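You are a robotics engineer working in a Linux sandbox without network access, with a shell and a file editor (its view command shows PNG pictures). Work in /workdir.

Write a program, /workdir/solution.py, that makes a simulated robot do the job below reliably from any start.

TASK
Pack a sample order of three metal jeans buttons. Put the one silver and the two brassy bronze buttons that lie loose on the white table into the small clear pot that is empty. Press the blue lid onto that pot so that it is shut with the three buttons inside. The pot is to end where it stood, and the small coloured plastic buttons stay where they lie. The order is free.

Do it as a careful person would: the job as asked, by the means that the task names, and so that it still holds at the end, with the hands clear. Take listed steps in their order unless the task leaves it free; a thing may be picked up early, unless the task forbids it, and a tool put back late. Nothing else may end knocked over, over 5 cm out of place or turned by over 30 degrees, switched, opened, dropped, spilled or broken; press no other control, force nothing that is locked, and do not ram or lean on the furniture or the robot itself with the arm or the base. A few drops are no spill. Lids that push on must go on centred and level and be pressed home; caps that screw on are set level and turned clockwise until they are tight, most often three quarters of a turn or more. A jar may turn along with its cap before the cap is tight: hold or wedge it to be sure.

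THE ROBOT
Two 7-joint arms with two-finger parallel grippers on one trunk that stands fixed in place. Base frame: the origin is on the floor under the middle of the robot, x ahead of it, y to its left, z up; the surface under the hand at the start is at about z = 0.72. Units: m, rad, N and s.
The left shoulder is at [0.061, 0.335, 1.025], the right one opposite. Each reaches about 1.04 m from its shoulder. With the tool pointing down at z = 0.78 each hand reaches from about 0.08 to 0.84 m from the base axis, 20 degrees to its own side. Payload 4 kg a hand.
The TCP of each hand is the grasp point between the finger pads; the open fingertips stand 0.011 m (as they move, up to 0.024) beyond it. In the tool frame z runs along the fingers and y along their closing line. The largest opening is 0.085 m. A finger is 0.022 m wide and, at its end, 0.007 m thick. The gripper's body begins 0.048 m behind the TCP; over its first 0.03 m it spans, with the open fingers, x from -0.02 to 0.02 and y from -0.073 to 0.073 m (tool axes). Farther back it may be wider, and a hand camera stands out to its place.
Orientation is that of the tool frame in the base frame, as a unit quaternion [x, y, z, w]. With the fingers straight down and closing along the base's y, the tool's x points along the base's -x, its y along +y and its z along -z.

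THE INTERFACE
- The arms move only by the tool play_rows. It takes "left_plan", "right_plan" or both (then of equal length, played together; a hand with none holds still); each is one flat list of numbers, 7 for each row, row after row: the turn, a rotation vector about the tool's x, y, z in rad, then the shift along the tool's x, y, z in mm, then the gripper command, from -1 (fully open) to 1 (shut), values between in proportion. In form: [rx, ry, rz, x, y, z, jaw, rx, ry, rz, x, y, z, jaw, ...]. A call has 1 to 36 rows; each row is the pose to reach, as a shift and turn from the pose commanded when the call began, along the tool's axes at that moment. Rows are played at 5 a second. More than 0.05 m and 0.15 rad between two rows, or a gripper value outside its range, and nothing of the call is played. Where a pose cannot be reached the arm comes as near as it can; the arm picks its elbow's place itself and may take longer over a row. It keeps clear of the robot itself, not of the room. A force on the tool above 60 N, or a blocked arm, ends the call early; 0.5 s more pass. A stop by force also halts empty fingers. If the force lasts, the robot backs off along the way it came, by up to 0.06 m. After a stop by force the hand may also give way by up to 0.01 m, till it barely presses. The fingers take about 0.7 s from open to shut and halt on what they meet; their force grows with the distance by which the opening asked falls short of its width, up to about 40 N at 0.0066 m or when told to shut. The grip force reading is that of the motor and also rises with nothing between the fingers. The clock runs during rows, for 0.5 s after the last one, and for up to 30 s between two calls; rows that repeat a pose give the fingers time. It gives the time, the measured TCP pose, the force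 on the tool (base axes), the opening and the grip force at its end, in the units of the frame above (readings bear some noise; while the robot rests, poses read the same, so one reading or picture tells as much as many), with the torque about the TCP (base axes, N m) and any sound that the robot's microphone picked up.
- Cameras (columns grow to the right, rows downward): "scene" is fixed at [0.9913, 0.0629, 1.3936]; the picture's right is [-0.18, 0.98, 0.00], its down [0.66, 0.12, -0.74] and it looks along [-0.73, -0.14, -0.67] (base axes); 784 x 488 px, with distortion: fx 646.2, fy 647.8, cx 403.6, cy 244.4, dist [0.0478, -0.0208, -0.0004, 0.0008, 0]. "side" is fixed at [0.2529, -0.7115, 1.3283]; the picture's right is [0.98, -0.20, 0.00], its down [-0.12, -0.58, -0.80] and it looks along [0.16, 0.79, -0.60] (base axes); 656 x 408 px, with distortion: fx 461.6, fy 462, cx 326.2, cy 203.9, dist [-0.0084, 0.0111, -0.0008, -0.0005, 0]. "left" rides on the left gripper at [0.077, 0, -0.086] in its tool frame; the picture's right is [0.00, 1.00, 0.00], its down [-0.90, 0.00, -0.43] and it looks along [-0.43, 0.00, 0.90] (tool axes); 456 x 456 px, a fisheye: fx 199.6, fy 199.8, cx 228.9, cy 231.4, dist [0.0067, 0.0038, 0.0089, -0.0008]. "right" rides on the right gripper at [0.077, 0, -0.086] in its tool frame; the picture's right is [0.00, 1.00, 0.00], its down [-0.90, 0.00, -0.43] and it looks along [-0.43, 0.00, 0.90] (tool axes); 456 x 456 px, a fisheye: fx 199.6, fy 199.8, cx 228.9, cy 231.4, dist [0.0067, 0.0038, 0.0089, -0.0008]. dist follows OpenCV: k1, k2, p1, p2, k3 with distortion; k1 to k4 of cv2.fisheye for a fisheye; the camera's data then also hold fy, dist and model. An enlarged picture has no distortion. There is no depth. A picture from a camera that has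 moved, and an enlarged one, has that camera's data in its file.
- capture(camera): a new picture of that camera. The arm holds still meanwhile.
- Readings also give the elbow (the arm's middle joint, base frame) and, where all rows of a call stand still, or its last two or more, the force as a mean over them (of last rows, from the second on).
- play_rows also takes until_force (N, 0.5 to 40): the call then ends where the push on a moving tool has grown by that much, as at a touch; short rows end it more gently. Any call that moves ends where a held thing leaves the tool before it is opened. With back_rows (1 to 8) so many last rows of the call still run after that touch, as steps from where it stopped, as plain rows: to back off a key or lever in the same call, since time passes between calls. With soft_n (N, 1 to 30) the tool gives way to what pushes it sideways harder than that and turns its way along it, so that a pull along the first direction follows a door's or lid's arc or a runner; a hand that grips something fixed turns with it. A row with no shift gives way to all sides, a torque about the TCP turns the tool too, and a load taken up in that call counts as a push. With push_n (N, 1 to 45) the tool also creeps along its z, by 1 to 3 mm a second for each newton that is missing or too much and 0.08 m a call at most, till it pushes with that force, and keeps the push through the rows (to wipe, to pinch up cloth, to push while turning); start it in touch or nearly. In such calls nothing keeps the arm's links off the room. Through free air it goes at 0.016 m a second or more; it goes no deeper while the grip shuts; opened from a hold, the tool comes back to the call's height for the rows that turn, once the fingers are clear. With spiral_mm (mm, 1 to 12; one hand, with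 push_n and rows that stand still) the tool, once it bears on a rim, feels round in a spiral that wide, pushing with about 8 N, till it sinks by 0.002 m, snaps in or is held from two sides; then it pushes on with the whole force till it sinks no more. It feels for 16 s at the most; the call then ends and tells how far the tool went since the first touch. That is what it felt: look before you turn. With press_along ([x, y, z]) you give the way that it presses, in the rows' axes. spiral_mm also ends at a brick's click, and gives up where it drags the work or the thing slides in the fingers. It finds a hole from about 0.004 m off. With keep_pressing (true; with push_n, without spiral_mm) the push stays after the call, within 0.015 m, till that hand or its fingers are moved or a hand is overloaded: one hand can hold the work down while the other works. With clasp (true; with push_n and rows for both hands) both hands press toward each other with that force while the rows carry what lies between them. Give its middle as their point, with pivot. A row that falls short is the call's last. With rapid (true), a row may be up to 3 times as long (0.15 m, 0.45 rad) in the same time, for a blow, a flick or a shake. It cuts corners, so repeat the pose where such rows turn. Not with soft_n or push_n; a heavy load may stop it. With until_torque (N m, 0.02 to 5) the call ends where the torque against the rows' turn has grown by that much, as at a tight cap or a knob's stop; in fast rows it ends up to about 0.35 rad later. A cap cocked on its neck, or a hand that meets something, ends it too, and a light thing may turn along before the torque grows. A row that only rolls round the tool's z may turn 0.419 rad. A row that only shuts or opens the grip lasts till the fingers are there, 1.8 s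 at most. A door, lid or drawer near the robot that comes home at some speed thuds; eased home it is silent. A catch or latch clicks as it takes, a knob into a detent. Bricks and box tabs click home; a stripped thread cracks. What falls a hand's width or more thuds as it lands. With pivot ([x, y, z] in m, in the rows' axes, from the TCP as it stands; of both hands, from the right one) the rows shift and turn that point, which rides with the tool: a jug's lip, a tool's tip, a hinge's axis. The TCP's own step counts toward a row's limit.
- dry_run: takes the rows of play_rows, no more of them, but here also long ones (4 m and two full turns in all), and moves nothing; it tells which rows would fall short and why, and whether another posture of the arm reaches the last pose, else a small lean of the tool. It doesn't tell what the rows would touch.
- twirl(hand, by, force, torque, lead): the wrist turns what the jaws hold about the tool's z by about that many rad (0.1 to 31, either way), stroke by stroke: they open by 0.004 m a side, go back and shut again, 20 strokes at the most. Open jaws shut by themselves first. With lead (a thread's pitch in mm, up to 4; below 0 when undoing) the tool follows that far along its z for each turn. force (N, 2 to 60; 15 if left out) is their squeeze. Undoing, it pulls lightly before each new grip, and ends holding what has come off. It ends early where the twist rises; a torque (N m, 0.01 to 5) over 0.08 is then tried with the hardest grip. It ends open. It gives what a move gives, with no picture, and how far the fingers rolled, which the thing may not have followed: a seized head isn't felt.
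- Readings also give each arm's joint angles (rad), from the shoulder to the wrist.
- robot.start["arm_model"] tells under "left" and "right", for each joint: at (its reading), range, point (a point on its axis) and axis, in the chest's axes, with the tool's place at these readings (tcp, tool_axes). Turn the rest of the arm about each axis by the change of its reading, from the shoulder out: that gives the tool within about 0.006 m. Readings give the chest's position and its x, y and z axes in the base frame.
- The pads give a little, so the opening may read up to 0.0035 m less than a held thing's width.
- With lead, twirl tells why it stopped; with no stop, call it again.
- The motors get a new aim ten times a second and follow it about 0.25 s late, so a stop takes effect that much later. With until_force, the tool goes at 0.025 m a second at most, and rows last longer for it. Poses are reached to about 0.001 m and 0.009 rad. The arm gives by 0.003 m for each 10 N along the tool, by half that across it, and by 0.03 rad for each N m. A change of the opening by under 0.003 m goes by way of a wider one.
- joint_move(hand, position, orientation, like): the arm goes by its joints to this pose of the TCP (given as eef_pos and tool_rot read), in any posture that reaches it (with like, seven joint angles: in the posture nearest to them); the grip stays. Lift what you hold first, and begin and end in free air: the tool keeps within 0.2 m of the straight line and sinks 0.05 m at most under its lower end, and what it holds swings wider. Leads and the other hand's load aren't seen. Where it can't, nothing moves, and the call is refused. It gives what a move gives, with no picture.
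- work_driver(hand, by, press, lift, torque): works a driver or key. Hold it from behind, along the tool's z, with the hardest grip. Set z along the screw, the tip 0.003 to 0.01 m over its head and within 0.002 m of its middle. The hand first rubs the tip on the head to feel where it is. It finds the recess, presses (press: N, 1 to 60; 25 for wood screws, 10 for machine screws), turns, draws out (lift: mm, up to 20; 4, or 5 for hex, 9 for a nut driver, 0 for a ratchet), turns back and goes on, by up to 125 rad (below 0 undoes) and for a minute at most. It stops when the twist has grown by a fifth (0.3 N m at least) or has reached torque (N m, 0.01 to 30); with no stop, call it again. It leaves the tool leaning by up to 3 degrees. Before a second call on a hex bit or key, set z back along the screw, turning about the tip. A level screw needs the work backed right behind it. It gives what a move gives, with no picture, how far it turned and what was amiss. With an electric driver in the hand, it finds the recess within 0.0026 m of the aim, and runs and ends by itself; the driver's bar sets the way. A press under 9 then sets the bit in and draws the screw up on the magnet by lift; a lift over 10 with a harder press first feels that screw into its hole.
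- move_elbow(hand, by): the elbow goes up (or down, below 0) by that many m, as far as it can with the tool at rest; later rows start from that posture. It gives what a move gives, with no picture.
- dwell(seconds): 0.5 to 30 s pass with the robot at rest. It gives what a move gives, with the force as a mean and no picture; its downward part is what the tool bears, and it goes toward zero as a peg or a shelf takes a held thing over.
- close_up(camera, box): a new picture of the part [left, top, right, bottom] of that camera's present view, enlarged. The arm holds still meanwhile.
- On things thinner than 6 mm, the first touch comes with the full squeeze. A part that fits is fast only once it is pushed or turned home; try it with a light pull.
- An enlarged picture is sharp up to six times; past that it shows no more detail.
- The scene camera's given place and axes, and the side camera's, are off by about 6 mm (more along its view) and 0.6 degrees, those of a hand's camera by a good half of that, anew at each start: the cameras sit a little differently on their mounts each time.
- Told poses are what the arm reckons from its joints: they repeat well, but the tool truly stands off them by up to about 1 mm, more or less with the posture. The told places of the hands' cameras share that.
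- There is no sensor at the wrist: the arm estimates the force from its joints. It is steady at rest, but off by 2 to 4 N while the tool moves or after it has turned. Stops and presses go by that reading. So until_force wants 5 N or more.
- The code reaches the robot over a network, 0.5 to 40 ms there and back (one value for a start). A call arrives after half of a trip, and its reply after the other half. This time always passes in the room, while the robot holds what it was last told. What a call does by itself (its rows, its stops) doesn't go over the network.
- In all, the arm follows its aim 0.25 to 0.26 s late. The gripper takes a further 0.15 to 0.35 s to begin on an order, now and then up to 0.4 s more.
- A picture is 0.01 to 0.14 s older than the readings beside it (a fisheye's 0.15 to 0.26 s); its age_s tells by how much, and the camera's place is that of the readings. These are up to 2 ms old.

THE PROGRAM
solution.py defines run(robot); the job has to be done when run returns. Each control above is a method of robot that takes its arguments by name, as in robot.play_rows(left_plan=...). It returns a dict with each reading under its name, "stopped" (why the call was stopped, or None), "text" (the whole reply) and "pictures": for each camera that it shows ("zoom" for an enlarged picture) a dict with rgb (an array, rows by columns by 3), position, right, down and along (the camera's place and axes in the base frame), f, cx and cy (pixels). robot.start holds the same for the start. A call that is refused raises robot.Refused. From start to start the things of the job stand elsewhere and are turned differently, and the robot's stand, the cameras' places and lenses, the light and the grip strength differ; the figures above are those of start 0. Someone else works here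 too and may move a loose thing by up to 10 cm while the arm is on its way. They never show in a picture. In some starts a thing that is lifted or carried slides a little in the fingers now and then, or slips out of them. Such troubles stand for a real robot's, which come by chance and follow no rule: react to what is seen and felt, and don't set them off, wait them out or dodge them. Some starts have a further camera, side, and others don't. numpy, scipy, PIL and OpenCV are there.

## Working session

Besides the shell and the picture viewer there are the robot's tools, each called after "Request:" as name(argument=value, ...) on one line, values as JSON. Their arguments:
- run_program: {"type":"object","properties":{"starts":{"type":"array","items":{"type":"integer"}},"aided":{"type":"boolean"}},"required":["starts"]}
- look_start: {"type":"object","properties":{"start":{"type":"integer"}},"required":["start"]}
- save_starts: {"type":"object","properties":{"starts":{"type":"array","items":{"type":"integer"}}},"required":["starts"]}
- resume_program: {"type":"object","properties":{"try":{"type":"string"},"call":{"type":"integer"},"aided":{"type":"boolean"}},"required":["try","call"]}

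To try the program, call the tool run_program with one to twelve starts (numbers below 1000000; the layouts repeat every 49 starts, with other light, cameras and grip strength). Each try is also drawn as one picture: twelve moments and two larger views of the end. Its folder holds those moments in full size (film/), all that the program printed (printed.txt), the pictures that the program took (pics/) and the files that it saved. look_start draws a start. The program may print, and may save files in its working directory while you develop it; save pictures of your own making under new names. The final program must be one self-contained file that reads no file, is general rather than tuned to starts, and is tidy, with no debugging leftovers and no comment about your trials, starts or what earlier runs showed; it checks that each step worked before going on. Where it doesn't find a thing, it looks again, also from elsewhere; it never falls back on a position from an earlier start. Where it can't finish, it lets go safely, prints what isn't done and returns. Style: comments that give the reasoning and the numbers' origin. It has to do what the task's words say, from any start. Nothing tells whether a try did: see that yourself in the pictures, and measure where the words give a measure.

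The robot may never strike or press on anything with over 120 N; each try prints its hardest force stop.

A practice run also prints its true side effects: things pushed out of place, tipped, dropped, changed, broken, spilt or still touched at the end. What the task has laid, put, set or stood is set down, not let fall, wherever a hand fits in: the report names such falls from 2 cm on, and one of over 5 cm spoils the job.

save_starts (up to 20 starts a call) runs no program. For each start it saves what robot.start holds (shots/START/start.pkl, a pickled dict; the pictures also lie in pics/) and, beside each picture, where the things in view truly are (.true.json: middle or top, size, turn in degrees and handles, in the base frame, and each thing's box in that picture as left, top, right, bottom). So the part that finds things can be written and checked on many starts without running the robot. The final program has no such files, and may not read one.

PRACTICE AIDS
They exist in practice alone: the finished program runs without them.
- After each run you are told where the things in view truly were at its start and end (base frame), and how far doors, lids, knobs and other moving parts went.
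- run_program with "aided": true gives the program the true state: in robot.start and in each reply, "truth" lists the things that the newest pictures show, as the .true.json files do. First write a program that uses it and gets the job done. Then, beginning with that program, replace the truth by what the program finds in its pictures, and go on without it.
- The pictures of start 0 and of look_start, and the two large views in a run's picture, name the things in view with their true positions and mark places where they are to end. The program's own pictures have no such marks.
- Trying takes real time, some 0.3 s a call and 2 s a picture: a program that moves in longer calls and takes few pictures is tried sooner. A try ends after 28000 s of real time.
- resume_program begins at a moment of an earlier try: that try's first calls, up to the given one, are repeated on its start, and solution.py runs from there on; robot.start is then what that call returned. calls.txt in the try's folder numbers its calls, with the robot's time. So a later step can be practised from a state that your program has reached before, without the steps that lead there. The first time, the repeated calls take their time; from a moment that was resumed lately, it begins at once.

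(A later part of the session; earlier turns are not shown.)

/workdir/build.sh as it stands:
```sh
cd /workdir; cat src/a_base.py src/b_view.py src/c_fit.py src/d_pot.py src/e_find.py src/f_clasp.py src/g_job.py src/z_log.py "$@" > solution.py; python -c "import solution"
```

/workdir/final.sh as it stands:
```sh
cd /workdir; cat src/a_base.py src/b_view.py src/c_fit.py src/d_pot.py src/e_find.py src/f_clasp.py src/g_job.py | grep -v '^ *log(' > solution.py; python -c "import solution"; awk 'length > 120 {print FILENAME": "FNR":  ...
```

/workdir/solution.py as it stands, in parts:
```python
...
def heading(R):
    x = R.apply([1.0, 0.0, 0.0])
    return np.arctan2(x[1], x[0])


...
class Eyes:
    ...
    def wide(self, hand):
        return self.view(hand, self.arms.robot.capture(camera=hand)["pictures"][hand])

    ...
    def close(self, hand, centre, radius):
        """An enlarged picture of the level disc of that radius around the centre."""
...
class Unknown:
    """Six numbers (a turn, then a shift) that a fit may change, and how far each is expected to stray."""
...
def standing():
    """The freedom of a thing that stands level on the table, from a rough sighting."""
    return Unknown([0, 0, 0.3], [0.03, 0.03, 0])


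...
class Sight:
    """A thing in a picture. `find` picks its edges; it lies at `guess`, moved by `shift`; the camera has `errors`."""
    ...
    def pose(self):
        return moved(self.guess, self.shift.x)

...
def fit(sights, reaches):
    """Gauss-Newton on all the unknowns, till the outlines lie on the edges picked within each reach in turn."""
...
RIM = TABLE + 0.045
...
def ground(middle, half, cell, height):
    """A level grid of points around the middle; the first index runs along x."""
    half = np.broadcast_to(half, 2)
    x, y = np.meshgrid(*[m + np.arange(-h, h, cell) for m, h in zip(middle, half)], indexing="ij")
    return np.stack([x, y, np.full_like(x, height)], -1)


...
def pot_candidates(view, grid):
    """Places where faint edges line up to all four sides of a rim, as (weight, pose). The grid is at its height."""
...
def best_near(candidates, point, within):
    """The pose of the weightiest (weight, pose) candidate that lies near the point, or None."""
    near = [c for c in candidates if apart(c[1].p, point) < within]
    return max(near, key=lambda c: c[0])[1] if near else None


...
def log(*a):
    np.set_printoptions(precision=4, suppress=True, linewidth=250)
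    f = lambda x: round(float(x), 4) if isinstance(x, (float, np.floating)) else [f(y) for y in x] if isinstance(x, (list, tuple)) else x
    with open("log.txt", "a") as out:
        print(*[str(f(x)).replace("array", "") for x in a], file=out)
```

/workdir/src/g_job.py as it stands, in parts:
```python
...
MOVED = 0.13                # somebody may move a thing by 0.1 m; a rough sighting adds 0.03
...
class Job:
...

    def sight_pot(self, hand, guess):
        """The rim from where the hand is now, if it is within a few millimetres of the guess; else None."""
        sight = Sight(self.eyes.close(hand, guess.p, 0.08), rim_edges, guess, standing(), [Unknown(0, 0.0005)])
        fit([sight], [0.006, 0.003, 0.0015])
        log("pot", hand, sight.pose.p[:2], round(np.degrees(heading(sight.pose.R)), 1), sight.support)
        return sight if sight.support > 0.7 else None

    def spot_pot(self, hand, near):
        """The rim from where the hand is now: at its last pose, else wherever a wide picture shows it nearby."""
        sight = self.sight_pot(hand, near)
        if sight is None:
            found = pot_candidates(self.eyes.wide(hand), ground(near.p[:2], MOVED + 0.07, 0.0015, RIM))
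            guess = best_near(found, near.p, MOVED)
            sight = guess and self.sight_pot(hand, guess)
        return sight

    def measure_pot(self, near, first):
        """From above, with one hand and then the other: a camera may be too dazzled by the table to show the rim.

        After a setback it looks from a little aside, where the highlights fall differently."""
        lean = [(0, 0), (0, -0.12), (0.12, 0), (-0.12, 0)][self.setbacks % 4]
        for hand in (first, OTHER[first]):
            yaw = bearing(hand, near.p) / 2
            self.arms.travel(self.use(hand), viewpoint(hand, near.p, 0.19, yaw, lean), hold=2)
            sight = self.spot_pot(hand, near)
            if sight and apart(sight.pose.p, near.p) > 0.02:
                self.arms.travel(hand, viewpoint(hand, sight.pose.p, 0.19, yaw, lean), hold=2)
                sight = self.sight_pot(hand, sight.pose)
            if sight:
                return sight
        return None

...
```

View /workdir/runs/035_start8/film.png

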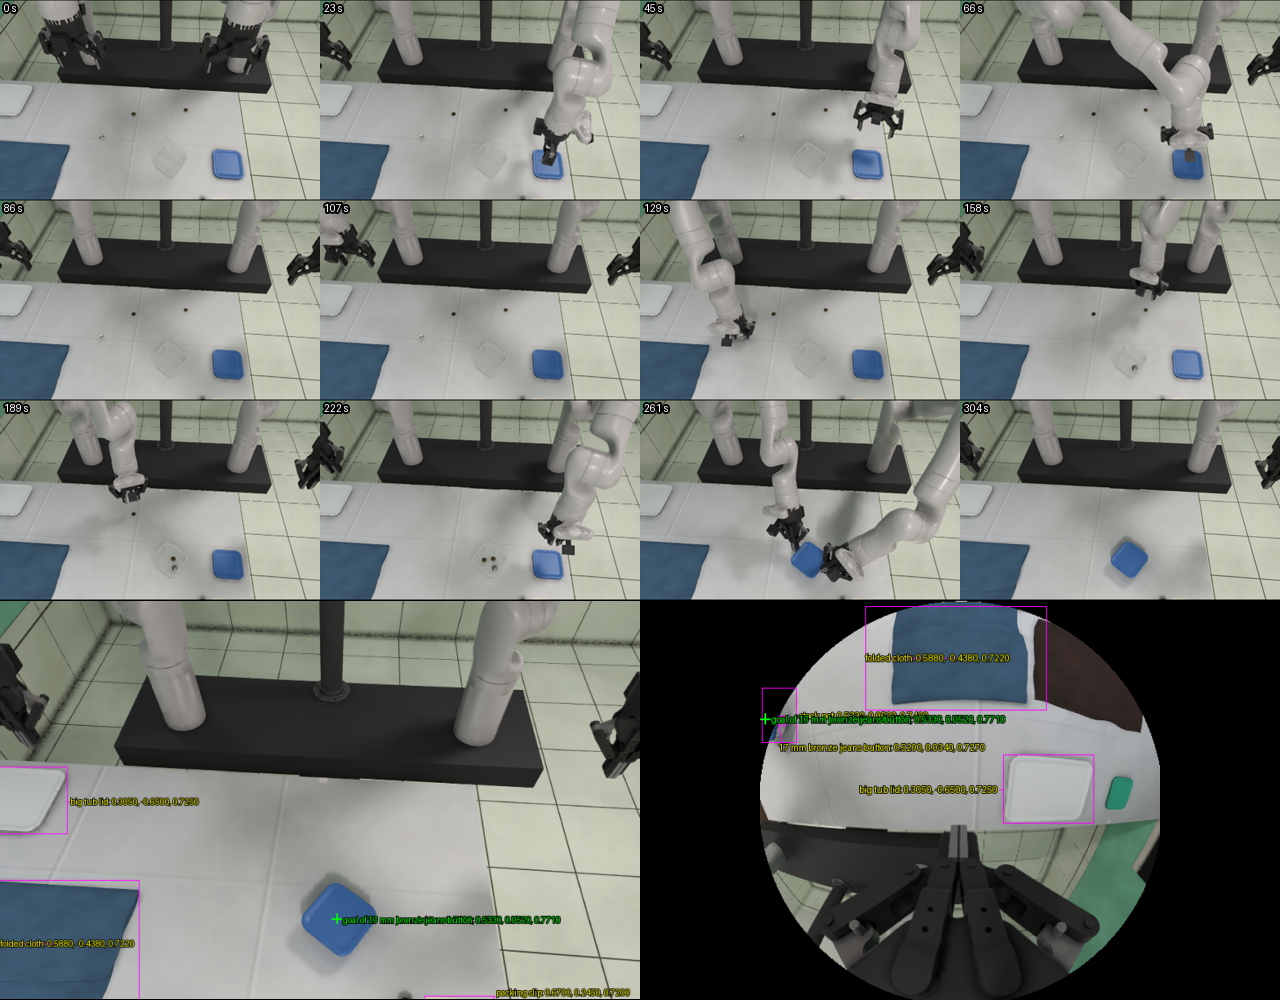

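```bash
cd /workdir && for s in 4 7 10 14 16 18 19 22 23 25 28; do echo "== $s"; grep -E "^survey|^button" runs/035_start$s/log.txt | cut -c1-230; done; echo; grep -h "^pot" runs/035_*/log.txt | awk '{print $NF}' | sort -n | head -12 | tr '\n' ' '; echo; grep -h "^lid" runs/035_*/log.txt | sed 's/.*\] \[//' | sort | uniq | awk 'NF>4' | head -30
```

```text
== 4
survey [[7.0, ([ 0.367, -0.276])], [6.3, ([ 0.451, -0.242])], [6.0, ([ 0.394, -0.014])], [0.8, ([0.677, 0.155])]]
button right [ 0.3668 -0.2762] [[([ 0.3658, -0.2796]), 'silver', False]]
button right [ 0.4508 -0.2425] [[([ 0.449 , -0.2451]), 'bronze', False]]
button right [ 0.3942 -0.0137] [[([ 0.392 , -0.0139]), 'bronze', False]]
== 7
survey [[6.0, ([ 0.23 , -0.105])], [5.0, ([0.37 , 0.088])], [4.0, ([0.267, 0.028])], [1.0, ([0.68, 0.11])], [1.0, ([ 0.215, -0.103])], [1.0, ([0.253, 0.03 ])], [1.0, ([0.356, 0.089])], [0.8, ([0.665, 0.153])]]
button right [ 0.23   -0.1054] [[([ 0.2254, -0.1072]), 'silver', False]]
button left [0.3699 0.0883] [[([0.3669, 0.0877]), 'bronze', False]]
button right [0.2672 0.0275] [[([0.2638, 0.0269]), 'bronze', False]]
== 10
survey [[6.1, ([ 0.31, -0.23])], [6.0, ([0.328, 0.067])], [6.0, ([0.392, 0.016])], [1.2, ([0.641, 0.249])], [1.0, ([ 0.429, -0.085])], [0.8, ([0.642, 0.226])], [0.8, ([0.656, 0.289])]]
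button right [ 0.3098 -0.2297] [[([ 0.3076, -0.2323]), 'bronze', False]]
button left [0.328  0.0673] [[([0.3254, 0.0671]), 'silver', False]]
button right [0.3915 0.0155] [[([0.3889, 0.0161]), 'bronze', False]]
== 14
survey [[6.1, ([ 0.329, -0.196])], [5.0, ([0.43 , 0.142])], [4.1, ([ 0.421, -0.066])], [1.0, ([0.425, 0.154])], [1.0, ([ 0.243, -0.065])], [0.8, ([0.691, 0.159])], [0.8, ([0.706, 0.118])]]
button right [ 0.3286 -0.1965] [[([ 0.3296, -0.1991]), 'silver', False]]
button right [0.4298 0.1423] [[([0.4284, 0.1445]), 'bronze', False]]
button right [ 0.4208 -0.0662] [[([ 0.4218, -0.0676]), 'bronze', False]]
== 16
survey [[5.0, ([ 0.24 , -0.067])], [4.4, ([ 0.33, -0.27])], [4.0, ([ 0.281, -0.017])], [1.0, ([0.68, 0.11])], [1.0, ([ 0.418, -0.391])], [1.0, ([ 0.233, -0.053])], [1.0, ([ 0.276, -0.002])], [1.0, ([ 0.324, -0.26 ])], [0.8, ([0.67
button right [ 0.24  -0.067] [[([ 0.2362, -0.0668]), 'bronze', False]]
button right [ 0.33   -0.2702] [[([ 0.3262, -0.2708]), 'silver', False]]
button right [ 0.2814 -0.0175] [[([ 0.278 , -0.0165]), 'bronze', False]]
button right [ 0.309  -0.1026] [[([ 0.3116, -0.1036]), 'bronze', False]]
button right [ 0.3579 -0.2444] [[([ 0.3553, -0.2466]), 'silver', False]]
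== 18
survey [[6.0, ([ 0.401, -0.301])], [6.0, ([ 0.443, -0.349])], [4.0, ([ 0.363, -0.42 ])], [1.6, ([0.644, 0.082])], [1.2, ([0.665, 0.103])], [1.0, ([ 0.416, -0.113])], [1.0, ([0.518, 0.177])], [0.8, ([0.641, 0.056])], [0.8, ([0.641,
button right [ 0.4015 -0.3014] [[([ 0.3981, -0.3044]), 'bronze', False]]
button right [ 0.4428 -0.3491] [[([ 0.439 , -0.3521]), 'bronze', False]]
button right [ 0.3628 -0.4202] [[([ 0.3626, -0.4248]), 'silver', False]]
== 19
survey [[6.0, ([ 0.348, -0.274])], [5.0, ([ 0.457, -0.362])], [5.0, ([ 0.371, -0.159])], [1.0, ([0.433, 0.184])], [1.0, ([ 0.337, -0.29 ])], [1.0, ([ 0.365, -0.175])], [1.0, ([ 0.447, -0.379])], [1.0, ([ 0.848, -0.088])], [1.0, ([
button right [ 0.3477 -0.2743] [[([ 0.3439, -0.2761]), 'bronze', False]]
button right [ 0.4568 -0.3625] [[([ 0.4534, -0.3655]), 'silver', False]]
button right [ 0.3705 -0.1594] [[([ 0.3687, -0.1628]), 'bronze', False]]
== 22
survey [[6.0, ([ 0.401, -0.245])], [5.1, ([0.422, 0.108])], [4.8, ([ 0.264, -0.057])], [1.0, ([ 0.425, -0.121])], [1.0, ([ 0.428, -0.385])], [1.0, ([ 0.56 , -0.224])], [1.0, ([0.778, 0.099])], [1.0, ([0.799, 0.024])], [1.0, ([0.77
button right [ 0.4005 -0.2455] [[([ 0.3975, -0.2481]), 'bronze', False]]
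button right [0.4223 0.1078] [[([0.4205, 0.108 ]), 'bronze', False]]
button right [ 0.2638 -0.0572] [[([ 0.2616, -0.0566]), 'silver', False]]
== 23
survey [[5.3, ([ 0.427, -0.121])], [5.0, ([0.402, 0.097])], [5.0, ([ 0.32 , -0.132])], [1.0, ([ 0.322, -0.162])], [1.0, ([0.405, 0.07 ])], [1.0, ([ 0.431, -0.151])], [0.6, ([0.297, 0.061])]]
button right [ 0.4268 -0.1208] [[([ 0.4302, -0.1238]), 'bronze', False]]
button right [0.402  0.0971] [[([0.4022, 0.0961]), 'bronze', False]]
button right [ 0.32   -0.1325] [[([ 0.323 , -0.1355]), 'silver', False]]
== 25
survey [[7.0, ([ 0.259, -0.096])], [7.0, ([ 0.396, -0.242])], [7.0, ([ 0.403, -0.282])], [1.0, ([ 0.427, -0.08 ])], [1.0, ([ 0.538, -0.037])], [1.0, ([ 0.802, -0.042])], [0.8, ([0.642, 0.101])], [0.8, ([0.685, 0.062])]]
button right [ 0.2588 -0.0962] [[([ 0.2562, -0.0944]), 'bronze', False]]
button right [ 0.396  -0.2425] [[([ 0.393 , -0.2443]), 'silver', False], [([ 0.3998, -0.2827]), 'bronze', False]]
button right [ 0.4028 -0.2822] [[([ 0.3994, -0.2832]), 'bronze', False]]
== 28
survey [[5.0, ([0.365, 0.038])], [5.0, ([ 0.456, -0.264])], [5.0, ([ 0.374, -0.141])], [1.0, ([0.429, 0.183])], [1.0, ([ 0.426, -0.379])], [1.0, ([ 0.428, -0.651])], [1.0, ([0.354, 0.045])], [1.0, ([0.726, 0.118])], [1.0, ([ 0.831
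button right [0.3649 0.0384] [[([0.3627, 0.0382]), 'bronze', False]]
button right [ 0.4557 -0.2637] [[([ 0.4543, -0.2675]), 'bronze', False]]
button right [ 0.3737 -0.1412] [[([ 0.3747, -0.1446]), 'silver', False]]
button right [ 0.5089 -0.1411] [[([ 0.4939, -0.1245]), 'bronze', False]]
button right [ 0.5621 -0.2046] [[([ 0.5599, -0.2016]), 'bronze', False]]

0.3476 0.6768 0.8659 0.9085 0.9146 0.9329 0.9329 0.939 0.9695 0.9695 0.9756 0.9756 
0.93 1.   0.43 0.44 0.7  0.7 ]
0.94 0.95 0.7  0.7 ]
0.95 0.96 0.44 0.44 0.7  0.7 ]
0.95 1.   0.43 0.43 0.68 0.71]
0.96 1.   0.43 0.44 0.72 0.72]
0.97 0.98 0.42 0.45 0.69 0.71]
0.97 1.   0.43 0.43 0.7  0.71]
0.98 0.97 0.43 0.44 0.71 0.7 ]
0.98 0.98 0.71 0.7 ]
0.98 0.99 0.71 0.7 ]
0.98 1.   0.43 0.43 0.7  0.73]
0.98 1.   0.43 0.43 0.71 0.71]
1.   0.98 0.44 0.43 0.7  0.71]
1.   0.99 0.43 0.43 0.71 0.71]
1.   1.   0.45 0.44 0.71 0.68]
```

```bash
cd /workdir && grep -E "^pot.* 0\.[0-7][0-9]*$" -B1 -A2 runs/035_*/log.txt | cut -c1-200; python -c "
import random; random.seed(5)
print([49*random.randrange(20,20000)+l for l in (0,1,3,5,6,9,12,15,17,20,24,27)])"
```

```text
runs/035_start16/log.txt-survey [[5.0, ([ 0.24 , -0.067])], [4.4, ([ 0.33, -0.27])], [4.0, ([ 0.281, -0.017])], [1.0, ([0.68, 0.11])], [1.0, ([ 0.418, -0.391])], [1.0, ([ 0.233, -0.053])], [1.0, ([ 0.
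runs/035_start16/log.txt:pot right [ 0.4976 -0.0966] -47.9 0.3476
runs/035_start16/log.txt-pot right [ 0.5    -0.1098] -42.5 1.0
runs/035_start16/log.txt-button right [ 0.24  -0.067] [[([ 0.2362, -0.0668]), 'bronze', False]]
--
runs/035_start7/log.txt-survey [[6.0, ([ 0.23 , -0.105])], [5.0, ([0.37 , 0.088])], [4.0, ([0.267, 0.028])], [1.0, ([0.68, 0.11])], [1.0, ([ 0.215, -0.103])], [1.0, ([0.253, 0.03 ])], [1.0, ([0.356, 0
runs/035_start7/log.txt:pot right [ 0.5553 -0.0519] 29.1 0.6768
runs/035_start7/log.txt-pot right [ 0.5643 -0.0467] 29.2 1.0
runs/035_start7/log.txt-button right [ 0.23   -0.1054] [[([ 0.2254, -0.1072]), 'silver', False]]
[411110, 576633, 852015, 47535, 748579, 400829, 84243, 252806, 182738, 597918, 754134, 396878]
```

```bash
cd /workdir && python - <<'EOF'
p='src/g_job.py'; s=open(p).read()
a=s.index("    def sight_pot(self"); b=s.index("    def measure_pot(self")
s=s[:a]+'''    def sight_pot(self, hand, guess):
        """The best fit of the rim within a few millimetres of the guess, from where the hand is now."""
        sight = Sight(self.eyes.close(hand, guess.p, 0.08), rim_edges, guess, standing(), [Unknown(0, 0.0005)])
        fit([sight], [0.006, 0.003, 0.0015])
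        log("pot", hand, sight.pose.p[:2], round(np.degrees(heading(sight.pose.R)), 1), sight.support)
        return sight

    def spot_pot(self, hand, near):
        """The rim from where the hand is now: at its last pose, else wherever a wide picture shows it nearby."""
        sight = self.sight_pot(hand, near)
        if sight.support < 0.85:            # slid along two sides, a wrong fit may find a third at the pot's foot
            found = pot_candidates(self.eyes.wide(hand), ground(near.p[:2], MOVED + 0.07, 0.0015, RIM))
            guess = best_near(found, near.p, MOVED)
            if guess:
                sight = max(sight, self.sight_pot(hand, guess), key=lambda s: s.support)
        return sight if sight.support > 0.7 else None

'''+s[b:]
old="                sight = self.sight_pot(hand, sight.pose)\n"
assert old in s
s=s.replace(old,"                sight = self.spot_pot(hand, sight.pose)\n")
open(p,'w').write(s)
EOF
sh final.sh | grep -v "unused local"; sh build.sh; grep -n "sight_pot" solution.py; cp solution.py best_035b.py
```

```text
undefined h top
undefined s top
unused run
dups []
attrs missing set()
1038:    def sight_pot(self, hand, guess):
1047:        sight = self.sight_pot(hand, near)
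1052:                sight = max(sight, self.sight_pot(hand, guess), key=lambda s: s.support)
```

Request:
run_program(starts=[411110,576633,852015,47535,748579,400829,84243,252806,182738,597918,754134,396878])

```text
start 411110: the program ran to its end; ended at 293 s after 200 calls; force stops 0; side effects: none; picture: runs/036_start411110/film.png
truly, at the start (base frame, m): 20 mm jeans button middle [0.38, 0.067, 0.724], turned 15.0 degrees; stock pot middle [0.576, -0.052, 0.742], turned -18.0 degrees; 17 mm bronze jeans button middle [0.456, 0.113, 0.724], turned 33.0 degrees; 17 mm bronze jeans button middle [0.413, -0.319, 0.724], turned 109.0 degrees; pot lid middle [0.57, 0.2, 0.725], turned 90.0 degrees; marker cap middle [0.715, 0.11, 0.73], turned 80.0 degrees; packing slip middle [0.72, 0.195, 0.72], its own corners [[0.757, 0.143, 0.72], [0.757, 0.247, 0.72], [0.683, 0.247, 0.72], [0.683, 0.143, 0.72]], 100% lying open; marker pen middle [0.764, 0.103, 0.729], turned 80.0 degrees; 13 mm shank button middle [0.75, -0.16, 0.723], turned 140.0 degrees; folded cloth middle [0.638, -0.488, 0.722], its own corners [[0.762, -0.606, 0.721], [0.762, -0.363, 0.721], [0.696, -0.362, 0.722], [0.687, -0.614, 0.721]], 61% lying open
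truly, at the end (base frame, m): 20 mm jeans button middle [0.598, -0.058, 0.727], turned -19.0 degrees; stock pot middle [0.576, -0.052, 0.742], turned -18.0 degrees; 17 mm bronze jeans button middle [0.554, -0.044, 0.727], turned 16.0 degrees; 17 mm bronze jeans button middle [0.582, -0.031, 0.727], turned -166.0 degrees; big tub lid middle [0.355, -0.7, 0.725], turned 90.0 degrees; folded cloth middle [0.638, -0.488, 0.722], its own corners [[0.762, -0.606, 0.721], [0.762, -0.363, 0.721], [0.696, -0.362, 0.722], [0.687, -0.614, 0.721]], 61% lying open
Done: the three buttons are in the pot and the lid has snapped shut.

start 576633: the program ran to its end; ended at 334 s after 224 calls; force stops 0; side effects: none; picture: runs/036_start576633/film.png
truly, at the start (base frame, m): 20 mm jeans button middle [0.338, -0.119, 0.724], turned -58.0 degrees; stock pot middle [0.546, -0.133, 0.742], turned -50.0 degrees; 17 mm bronze jeans button middle [0.441, 0.014, 0.724], turned -55.0 degrees; 17 mm bronze jeans button middle [0.404, -0.247, 0.724], turned -90.0 degrees; pot lid middle [0.52, 0.15, 0.725], turned 90.0 degrees; packing slip middle [0.67, 0.145, 0.72], its own corners [[0.707, 0.093, 0.72], [0.707, 0.197, 0.72], [0.633, 0.197, 0.72], [0.633, 0.093, 0.72]], 100% lying open; marker cap middle [0.665, 0.06, 0.73], turned 80.0 degrees; marker pen middle [0.714, 0.053, 0.729], turned 80.0 degrees; ink pad middle [0.8, 0.145, 0.728], turned 90.0 degrees; sorting pot middle [0.805, -0.025, 0.742], turned 84.0 degrees
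truly, at the end (base frame, m): 20 mm jeans button middle [0.53, -0.148, 0.727], turned -14.0 degrees; stock pot middle [0.547, -0.132, 0.742], turned -46.0 degrees; 17 mm bronze jeans button middle [0.543, -0.13, 0.728], turned 103.0 degrees; 17 mm bronze jeans button middle [0.561, -0.116, 0.727], turned -46.0 degrees; folded cloth middle [0.588, -0.538, 0.722], its own corners [[0.712, -0.656, 0.721], [0.712, -0.413, 0.721], [0.646, -0.412, 0.722], [0.637, -0.664, 0.721]], 61% lying open; big tub lid middle [0.305, -0.75, 0.725], turned 90.0 degrees; pot lid middle [0.547, -0.132, 0.764], turned 134.0 degrees
Setback: stopped in row 13 (right hand): the held thing left the tool; the commanded pose is now the measured one
Done: the three buttons are in the pot and the lid has snapped shut.

start 852015: the program ran to its end; ended at 314 s after 209 calls; force stops 0; side effects: none; picture: runs/036_start852015/film.png
truly, at the start (base frame, m): 20 mm jeans button middle [0.301, -0.422, 0.724], turned -141.0 degrees; stock pot middle [0.54, -0.019, 0.742], turned 5.0 degrees; 17 mm bronze jeans button middle [0.361, 0.057, 0.724], turned -140.0 degrees; 17 mm bronze jeans button middle [0.298, 0.041, 0.724], turned 100.0 degrees; pot lid middle [0.52, 0.15, 0.725], turned 90.0 degrees; marker cap middle [0.665, 0.06, 0.73], turned 80.0 degrees; packing slip middle [0.67, 0.145, 0.72], its own corners [[0.707, 0.093, 0.72], [0.707, 0.197, 0.72], [0.633, 0.197, 0.72], [0.633, 0.093, 0.72]], 100% lying open; marker pen middle [0.714, 0.053, 0.729], turned 80.0 degrees
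truly, at the end (base frame, m): 20 mm jeans button middle [0.533, -0.018, 0.727], turned -135.0 degrees; stock pot middle [0.541, -0.017, 0.742], turned 5.0 degrees; 17 mm bronze jeans button middle [0.516, -0.04, 0.728], turned 42.0 degrees; 17 mm bronze jeans button middle [0.562, -0.014, 0.727], turned 127.0 degrees; folded cloth middle [0.588, -0.538, 0.722], its own corners [[0.712, -0.656, 0.721], [0.712, -0.413, 0.721], [0.646, -0.412, 0.722], [0.637, -0.664, 0.721]], 61% lying open; big tub lid middle [0.305, -0.75, 0.725], turned 90.0 degrees
Setback: stopped in row 4 (left hand): the held thing left the tool; the commanded pose is now the measured one
Done: the three buttons are in the pot and the lid has snapped shut.

start 47535: the program ran to its end; ended at 284 s after 196 calls; force stops 0; side effects: none; picture: runs/036_start47535/film.png
truly, at the start (base frame, m): 20 mm jeans button middle [0.446, -0.117, 0.724], turned -73.0 degrees; stock pot middle [0.647, -0.119, 0.742], turned -78.0 degrees; 17 mm bronze jeans button middle [0.337, -0.195, 0.724], turned 155.0 degrees; 17 mm bronze jeans button middle [0.385, 0.043, 0.724], turned 128.0 degrees; pot lid middle [0.52, 0.15, 0.725], turned 90.0 degrees; packing slip middle [0.67, 0.145, 0.72], its own corners [[0.707, 0.093, 0.72], [0.707, 0.197, 0.72], [0.633, 0.197, 0.72], [0.633, 0.093, 0.72]], 100% lying open; marker cap middle [0.665, 0.06, 0.73], turned 80.0 degrees; 13 mm shank button middle [0.7, -0.21, 0.723], turned 140.0 degrees; marker pen middle [0.714, 0.053, 0.729], turned 80.0 degrees; ink pad middle [0.8, 0.145, 0.728], turned 90.0 degrees; folded cloth middle [0.587, -0.538, 0.722], its own corners [[0.712, -0.656, 0.721], [0.712, -0.413, 0.721], [0.646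, -0.412, 0.722], [0.636, -0.664, 0.721]], 61% lying open; 14 mm shank button middle [0.79, -0.355, 0.723], turned 172.0 degrees; 20 mm bronze jeans button middle [0.787, -0.014, 0.727], turned -98.0 degrees; sorting pot middle [0.805, -0.025, 0.742], turned 84.0 degrees; 20 mm bronze jeans button middle [0.787, -0.036, 0.727], turned -150.0 degrees; 20 mm bronze jeans button middle [0.805, -0.025, 0.727], turned 104.0 degrees
truly, at the end (base frame, m): 20 mm jeans button middle [0.672, -0.114, 0.727], turned -51.0 degrees; stock pot middle [0.649, -0.118, 0.742], turned -79.0 degrees; 17 mm bronze jeans button middle [0.628, -0.124, 0.727], turned 167.0 degrees; 17 mm bronze jeans button middle [0.65, -0.118, 0.727], turned 133.0 degrees; folded cloth middle [0.587, -0.538, 0.722], its own corners [[0.712, -0.656, 0.721], [0.712, -0.413, 0.721], [0.646, -0.412, 0.722], [0.636, -0.664, 0.721]], 61% lying open; big tub lid middle [0.305, -0.75, 0.725], turned 90.0 degrees
truly, parts that move: digital scale tare button slides from 0 (shut) to 2 (open) mm: -0 at the start, -0 to -0 on the way, -0 at the end
Done: the three buttons are in the pot and the lid has snapped shut.

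start 748579: the program ran to its end; ended at 294 s after 196 calls; force stops 0; side effects: none; picture: runs/036_start748579/film.png
truly, at the start (base frame, m): 20 mm jeans button middle [0.408, -0.013, 0.724], turned -50.0 degrees; stock pot middle [0.563, -0.105, 0.742], turned -62.0 degrees; 17 mm bronze jeans button middle [0.321, -0.144, 0.724], turned -152.0 degrees; 17 mm bronze jeans button middle [0.311, -0.355, 0.724], turned 155.0 degrees; 13 mm shank button middle [0.7, -0.26, 0.723], turned 140.0 degrees; pot lid middle [0.52, 0.1, 0.725], turned 90.0 degrees; folded cloth middle [0.588, -0.588, 0.722], its own corners [[0.712, -0.706, 0.721], [0.712, -0.463, 0.721], [0.646, -0.462, 0.722], [0.637, -0.714, 0.721]], 61% lying open; marker cap middle [0.665, 0.01, 0.73], turned 80.0 degrees; packing slip middle [0.67, 0.095, 0.72], its own corners [[0.707, 0.043, 0.72], [0.707, 0.147, 0.72], [0.633, 0.147, 0.72], [0.633, 0.043, 0.72]], 100% lying open; digital scale middle [0.865, -0.25, 0.729], turned 86.0 degrees; 20 mm bronze jeans button middle [0.787, -0.086, 0.727], turned -150.0 degrees; sorting pot middle [0.805, -0.075, 0.742], turned 84.0 degrees; marker pen middle [0.714, 0.003, 0.729], turned 80.0 degrees; 20 mm bronze jeans button middle [0.787, -0.064, 0.727], turned -98.0 degrees; 20 mm bronze jeans button middle [0.805, -0.075, 0.727], turned 104.0 degrees
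truly, at the end (base frame, m): 20 mm jeans button middle [0.588, -0.117, 0.727], turned -179.0 degrees; stock pot middle [0.56, -0.104, 0.742], turned -63.0 degrees; 17 mm bronze jeans button middle [0.563, -0.102, 0.727], turned -153.0 degrees; 17 mm bronze jeans button middle [0.54, -0.115, 0.727], turned -153.0 degrees; folded cloth middle [0.588, -0.588, 0.722], its own corners [[0.712, -0.706, 0.721], [0.712, -0.463, 0.721], [0.646, -0.462, 0.722], [0.637, -0.714, 0.721]], 61% lying open; big tub lid middle [0.305, -0.8, 0.725], turned 90.0 degrees; pot lid middle [0.56, -0.104, 0.764], turned 117.0 degrees
Setback: stopped in row 7 (right hand): the held thing left the tool; the commanded pose is now the measured one
Done: the three buttons are in the pot and the lid has snapped shut.

start 400829: the program ran to its end; ended at 288 s after 199 calls; force stops 0; side effects: none; picture: runs/036_start400829/film.png
truly, at the start (base frame, m): 20 mm jeans button middle [0.338, -0.09, 0.724], turned -88.0 degrees; stock pot middle [0.59, -0.249, 0.742], turned 146.0 degrees; 17 mm bronze jeans button middle [0.261, -0.06, 0.724], turned 60.0 degrees; 17 mm bronze jeans button middle [0.377, -0.135, 0.724], turned -75.0 degrees; folded cloth middle [0.638, -0.488, 0.722], its own corners [[0.762, -0.606, 0.721], [0.762, -0.363, 0.721], [0.696, -0.362, 0.722], [0.687, -0.614, 0.721]], 61% lying open; pot lid middle [0.57, 0.2, 0.725], turned 90.0 degrees; big button tub middle [0.836, -0.53, 0.764], turned 89.0 degrees; 13 mm shank button middle [0.75, -0.16, 0.723], turned 140.0 degrees; 14 mm shank button middle [0.84, -0.304, 0.723], turned 172.0 degrees; marker cap middle [0.715, 0.11, 0.73], turned 80.0 degrees; big tub lid middle [0.355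, -0.7, 0.725], turned 90.0 degrees; packing slip middle [0.72, 0.195, 0.72], its own corners [[0.757, 0.143, 0.72], [0.757, 0.247, 0.72], [0.683, 0.247, 0.72], [0.683, 0.143, 0.72]], 100% lying open
truly, at the end (base frame, m): 20 mm jeans button middle [0.608, -0.262, 0.727], turned -122.0 degrees; stock pot middle [0.589, -0.249, 0.742], turned 146.0 degrees; 17 mm bronze jeans button middle [0.589, -0.249, 0.727], turned 26.0 degrees; 17 mm bronze jeans button middle [0.57, -0.236, 0.727], turned -93.0 degrees; big tub lid middle [0.355, -0.7, 0.725], turned 90.0 degrees; pot lid middle [0.589, -0.249, 0.764], turned 56.0 degrees; folded cloth middle [0.638, -0.488, 0.722], its own corners [[0.762, -0.606, 0.721], [0.762, -0.363, 0.721], [0.696, -0.362, 0.722], [0.687, -0.614, 0.721]], 61% lying open
Done: the three buttons are in the pot and the lid has snapped shut.

start 84243: the program ran to its end; ended at 293 s after 197 calls; force stops 0; side effects: none; picture: runs/036_start84243/film.png
truly, at the start (base frame, m): 20 mm jeans button middle [0.448, -0.407, 0.724], turned -12.0 degrees; stock pot middle [0.567, -0.19, 0.742], turned -142.0 degrees; 17 mm bronze jeans button middle [0.386, -0.241, 0.724], turned -44.0 degrees; 17 mm bronze jeans button middle [0.356, -0.019, 0.724], turned -103.0 degrees; folded cloth middle [0.588, -0.538, 0.722], its own corners [[0.712, -0.656, 0.721], [0.712, -0.413, 0.721], [0.646, -0.412, 0.722], [0.637, -0.664, 0.721]], 61% lying open; pot lid middle [0.52, 0.15, 0.725], turned 90.0 degrees; 14 mm shank button middle [0.736, -0.556, 0.727], turned -129.0 degrees; marker cap middle [0.665, 0.06, 0.73], turned 80.0 degrees; 13 mm shank button middle [0.7, -0.21, 0.723], turned 140.0 degrees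; 20 mm copper jeans button middle [0.743, -0.587, 0.733], turned -21.0 degrees
truly, at the end (base frame, m): 20 mm jeans button middle [0.566, -0.19, 0.727], turned 38.0 degrees; stock pot middle [0.566, -0.19, 0.742], turned -142.0 degrees; 17 mm bronze jeans button middle [0.549, -0.202, 0.727], turned -21.0 degrees; 17 mm bronze jeans button middle [0.584, -0.177, 0.727], turned -81.0 degrees; folded cloth middle [0.588, -0.538, 0.722], its own corners [[0.712, -0.656, 0.721], [0.712, -0.413, 0.721], [0.646, -0.412, 0.722], [0.637, -0.664, 0.721]], 61% lying open; pot lid middle [0.566, -0.19, 0.764], turned 128.0 degrees; big tub lid middle [0.305, -0.75, 0.725], turned 90.0 degrees
Done: the three buttons are in the pot and the lid has snapped shut.

start 252806: the program ran to its end; ended at 319 s after 213 calls; force stops 0; side effects: none; picture: runs/036_start252806/film.png
truly, at the start (base frame, m): 20 mm jeans button middle [0.437, -0.497, 0.724], turned -142.0 degrees; stock pot middle [0.637, -0.125, 0.742], turned -77.0 degrees; 17 mm bronze jeans button middle [0.336, -0.029, 0.724], turned 76.0 degrees; 17 mm bronze jeans button middle [0.317, -0.229, 0.724], turned -111.0 degrees; folded cloth middle [0.588, -0.588, 0.722], its own corners [[0.712, -0.706, 0.721], [0.712, -0.463, 0.721], [0.646, -0.462, 0.722], [0.637, -0.714, 0.721]], 61% lying open; pot lid middle [0.52, 0.1, 0.725], turned 90.0 degrees; 17 mm jeans button middle [0.73, -0.619, 0.73], turned 29.0 degrees; 14 mm shank button middle [0.736, -0.606, 0.727], turned -129.0 degrees; 14 mm shank button middle [0.725, -0.637, 0.73], turned -75.0 degrees; 14 mm shank button middle [0.727, -0.654, 0.737], turned 13.0 degrees; 14 mm shank button middle [0.738, -0.623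, 0.726], turned 162.0 degrees; 20 mm copper jeans button middle [0.743, -0.637, 0.733], turned -21.0 degrees; 14 mm shank button middle [0.735, -0.636, 0.728], turned 173.0 degrees; 14 mm shank button middle [0.733, -0.652, 0.731], turned -169.0 degrees; 14 mm shank button middle [0.741, -0.649, 0.735], turned 102.0 degrees; 20 mm bronze jeans button middle [0.757, -0.614, 0.728], turned -31.0 degrees
truly, at the end (base frame, m): 20 mm jeans button middle [0.615, -0.13, 0.727], turned -104.0 degrees; stock pot middle [0.637, -0.124, 0.742], turned -76.0 degrees; 17 mm bronze jeans button middle [0.638, -0.123, 0.727], turned 102.0 degrees; 17 mm bronze jeans button middle [0.661, -0.119, 0.727], turned -105.0 degrees; folded cloth middle [0.588, -0.588, 0.722], its own corners [[0.712, -0.706, 0.721], [0.712, -0.463, 0.721], [0.646, -0.462, 0.722], [0.637, -0.714, 0.721]], 61% lying open; big tub lid middle [0.305, -0.8, 0.725], turned 90.0 degrees
Setback: stopped in row 16 (right hand): the held thing left the tool; the commanded pose is now the measured one
Done: the three buttons are in the pot and the lid has snapped shut.

start 182738: the program ran to its end; ended at 318 s after 208 calls; force stops 0; side effects: none; picture: runs/036_start182738/film.png
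truly, at the start (base frame, m): 20 mm jeans button middle [0.275, -0.245, 0.724], turned -43.0 degrees; stock pot middle [0.522, 0.02, 0.742], turned 52.0 degrees; 17 mm bronze jeans button middle [0.366, -0.024, 0.724], turned 54.0 degrees; 17 mm bronze jeans button middle [0.361, 0.019, 0.724], turned 5.0 degrees; pot lid middle [0.52, 0.15, 0.725], turned 90.0 degrees; packing slip middle [0.67, 0.145, 0.72], its own corners [[0.707, 0.093, 0.72], [0.707, 0.197, 0.72], [0.633, 0.197, 0.72], [0.633, 0.093, 0.72]], 100% lying open; marker cap middle [0.665, 0.06, 0.73], turned 80.0 degrees; 13 mm shank button middle [0.7, -0.21, 0.723], turned 140.0 degrees; marker pen middle [0.714, 0.053, 0.729], turned 80.0 degrees; folded cloth middle [0.588, -0.538, 0.722], its own corners [[0.712, -0.656, 0.721], [0.712, -0.413, 0.721], [0.646, -0.412, 0.722], [0.637, -0.664, 0.721]], 61% lying open; ink pad middle [0.8, 0.145, 0.728], turned 90.0 degrees; 14 mm shank button middle [0.79, -0.354, 0.723], turned 172.0 degrees
truly, at the end (base frame, m): 20 mm jeans button middle [0.505, 0.034, 0.727], turned -82.0 degrees; stock pot middle [0.523, 0.019, 0.742], turned 52.0 degrees; 17 mm bronze jeans button middle [0.536, 0.038, 0.727], turned 109.0 degrees; 17 mm bronze jeans button middle [0.541, 0.006, 0.727], turned -36.0 degrees; folded cloth middle [0.588, -0.538, 0.722], its own corners [[0.712, -0.656, 0.721], [0.712, -0.413, 0.721], [0.646, -0.412, 0.722], [0.637, -0.664, 0.721]], 61% lying open; big tub lid middle [0.305, -0.75, 0.725], turned 90.0 degrees
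Done: the three buttons are in the pot and the lid has snapped shut.

start 597918: the program ran to its end; ended at 296 s after 197 calls; force stops 0; side effects: none; picture: runs/036_start597918/film.png
truly, at the start (base frame, m): 20 mm jeans button middle [0.334, -0.088, 0.724], turned -140.0 degrees; stock pot middle [0.617, -0.294, 0.742], turned -147.0 degrees; 17 mm bronze jeans button middle [0.297, -0.051, 0.724], turned -112.0 degrees; 17 mm bronze jeans button middle [0.431, -0.259, 0.724], turned -177.0 degrees; folded cloth middle [0.588, -0.538, 0.722], its own corners [[0.712, -0.656, 0.721], [0.712, -0.413, 0.721], [0.646, -0.412, 0.722], [0.637, -0.664, 0.721]], 61% lying open; pot lid middle [0.52, 0.15, 0.725], turned 90.0 degrees; marker cap middle [0.665, 0.06, 0.73], turned 80.0 degrees; 14 mm shank button middle [0.727, -0.604, 0.737], turned 13.0 degrees; 17 mm jeans button middle [0.73, -0.569, 0.73], turned 29.0 degrees; 14 mm shank button middle [0.736, -0.556, 0.727], turned -129.0 degrees; 14 mm shank button middle [0.735, -0.621, 0.741], turned -64.0 degrees; 20 mm copper jeans button middle [0.743, -0.587, 0.733], turned -21.0 degrees; 17 mm jeans button middle [0.729, -0.613, 0.728], turned 179.0 degrees; 17 mm jeans button middle [0.737, -0.628, 0.737], turned -100.0 degrees; 17 mm jeans button middle [0.729, -0.641, 0.737], turned 156.0 degrees; 14 mm shank button middle [0.749, -0.619, 0.741], turned -63.0 degrees
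truly, at the end (base frame, m): 20 mm jeans button middle [0.618, -0.293, 0.727], turned -89.0 degrees; stock pot middle [0.618, -0.293, 0.742], turned -147.0 degrees; 17 mm bronze jeans button middle [0.599, -0.305, 0.727], turned -87.0 degrees; 17 mm bronze jeans button middle [0.637, -0.281, 0.727], turned -145.0 degrees; folded cloth middle [0.588, -0.538, 0.722], its own corners [[0.712, -0.656, 0.721], [0.712, -0.413, 0.721], [0.646, -0.412, 0.722], [0.637, -0.664, 0.721]], 61% lying open; pot lid middle [0.618, -0.293, 0.764], turned 123.0 degrees; big tub lid middle [0.305, -0.75, 0.725], turned 90.0 degrees
Done: the three buttons are in the pot and the lid has snapped shut.

start 754134: the program ran to its end; ended at 307 s after 208 calls; force stops 0; side effects: none; picture: runs/036_start754134/film.png
truly, at the start (base frame, m): 20 mm jeans button middle [0.431, -0.328, 0.724], turned -166.0 degrees; stock pot middle [0.624, -0.309, 0.742], turned -119.0 degrees; 17 mm bronze jeans button middle [0.376, 0.05, 0.724], turned 121.0 degrees; 17 mm bronze jeans button middle [0.306, -0.076, 0.724], turned 177.0 degrees; pot lid middle [0.52, 0.1, 0.725], turned 90.0 degrees; folded cloth middle [0.588, -0.588, 0.722], its own corners [[0.712, -0.706, 0.721], [0.712, -0.463, 0.721], [0.646, -0.462, 0.722], [0.637, -0.714, 0.721]], 61% lying open; 13 mm shank button middle [0.7, -0.26, 0.723], turned 140.0 degrees; marker cap middle [0.665, 0.01, 0.73], turned 80.0 degrees; packing slip middle [0.67, 0.095, 0.72], its own corners [[0.707, 0.043, 0.72], [0.707, 0.147, 0.72], [0.633, 0.147, 0.72], [0.633, 0.043, 0.72]], 100% lying open
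truly, at the end (base frame, m): 20 mm jeans button middle [0.624, -0.312, 0.727], turned 150.0 degrees; stock pot middle [0.623, -0.311, 0.742], turned -119.0 degrees; 17 mm bronze jeans button middle [0.642, -0.321, 0.727], turned 91.0 degrees; 17 mm bronze jeans button middle [0.603, -0.3, 0.727], turned 149.0 degrees; pot lid middle [0.623, -0.311, 0.764], turned 61.0 degrees; folded cloth middle [0.588, -0.588, 0.722], its own corners [[0.712, -0.706, 0.721], [0.712, -0.463, 0.721], [0.646, -0.462, 0.722], [0.637, -0.714, 0.721]], 61% lying open; big tub lid middle [0.305, -0.8, 0.725], turned 90.0 degrees
Done: the three buttons are in the pot and the lid has snapped shut.

start 396878: the program ran to its end; ended at 297 s after 197 calls; force stops 0; side effects: none; picture: runs/036_start396878/film.png
truly, at the start (base frame, m): 20 mm jeans button middle [0.419, -0.149, 0.724], turned -161.0 degrees; stock pot middle [0.55, -0.272, 0.742], turned 38.0 degrees; 17 mm bronze jeans button middle [0.398, -0.258, 0.724], turned 154.0 degrees; 17 mm bronze jeans button middle [0.273, -0.067, 0.724], turned -162.0 degrees; pot lid middle [0.52, 0.15, 0.725], turned 90.0 degrees; folded cloth middle [0.587, -0.538, 0.722], its own corners [[0.712, -0.656, 0.721], [0.712, -0.413, 0.721], [0.646, -0.412, 0.722], [0.636, -0.664, 0.721]], 61% lying open; marker cap middle [0.665, 0.06, 0.73], turned 80.0 degrees; packing slip middle [0.67, 0.145, 0.72], its own corners [[0.707, 0.093, 0.72], [0.707, 0.197, 0.72], [0.633, 0.197, 0.72], [0.633, 0.093, 0.72]], 100% lying open; marker pen middle [0.714, 0.053, 0.729], turned 80.0 degrees
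truly, at the end (base frame, m): 20 mm jeans button middle [0.533, -0.284, 0.727], turned -126.0 degrees; stock pot middle [0.55, -0.272, 0.742], turned 37.0 degrees; 17 mm bronze jeans button middle [0.567, -0.259, 0.727], turned -168.0 degrees; 17 mm bronze jeans button middle [0.549, -0.27, 0.727], turned -145.0 degrees; pot lid middle [0.55, -0.272, 0.764], turned 127.0 degrees; folded cloth middle [0.587, -0.538, 0.722], its own corners [[0.712, -0.656, 0.721], [0.712, -0.413, 0.721], [0.646, -0.412, 0.722], [0.636, -0.664, 0.721]], 61% lying open; big tub lid middle [0.305, -0.75, 0.725], turned 90.0 degrees
Done: the three buttons are in the pot and the lid has snapped shut.
```

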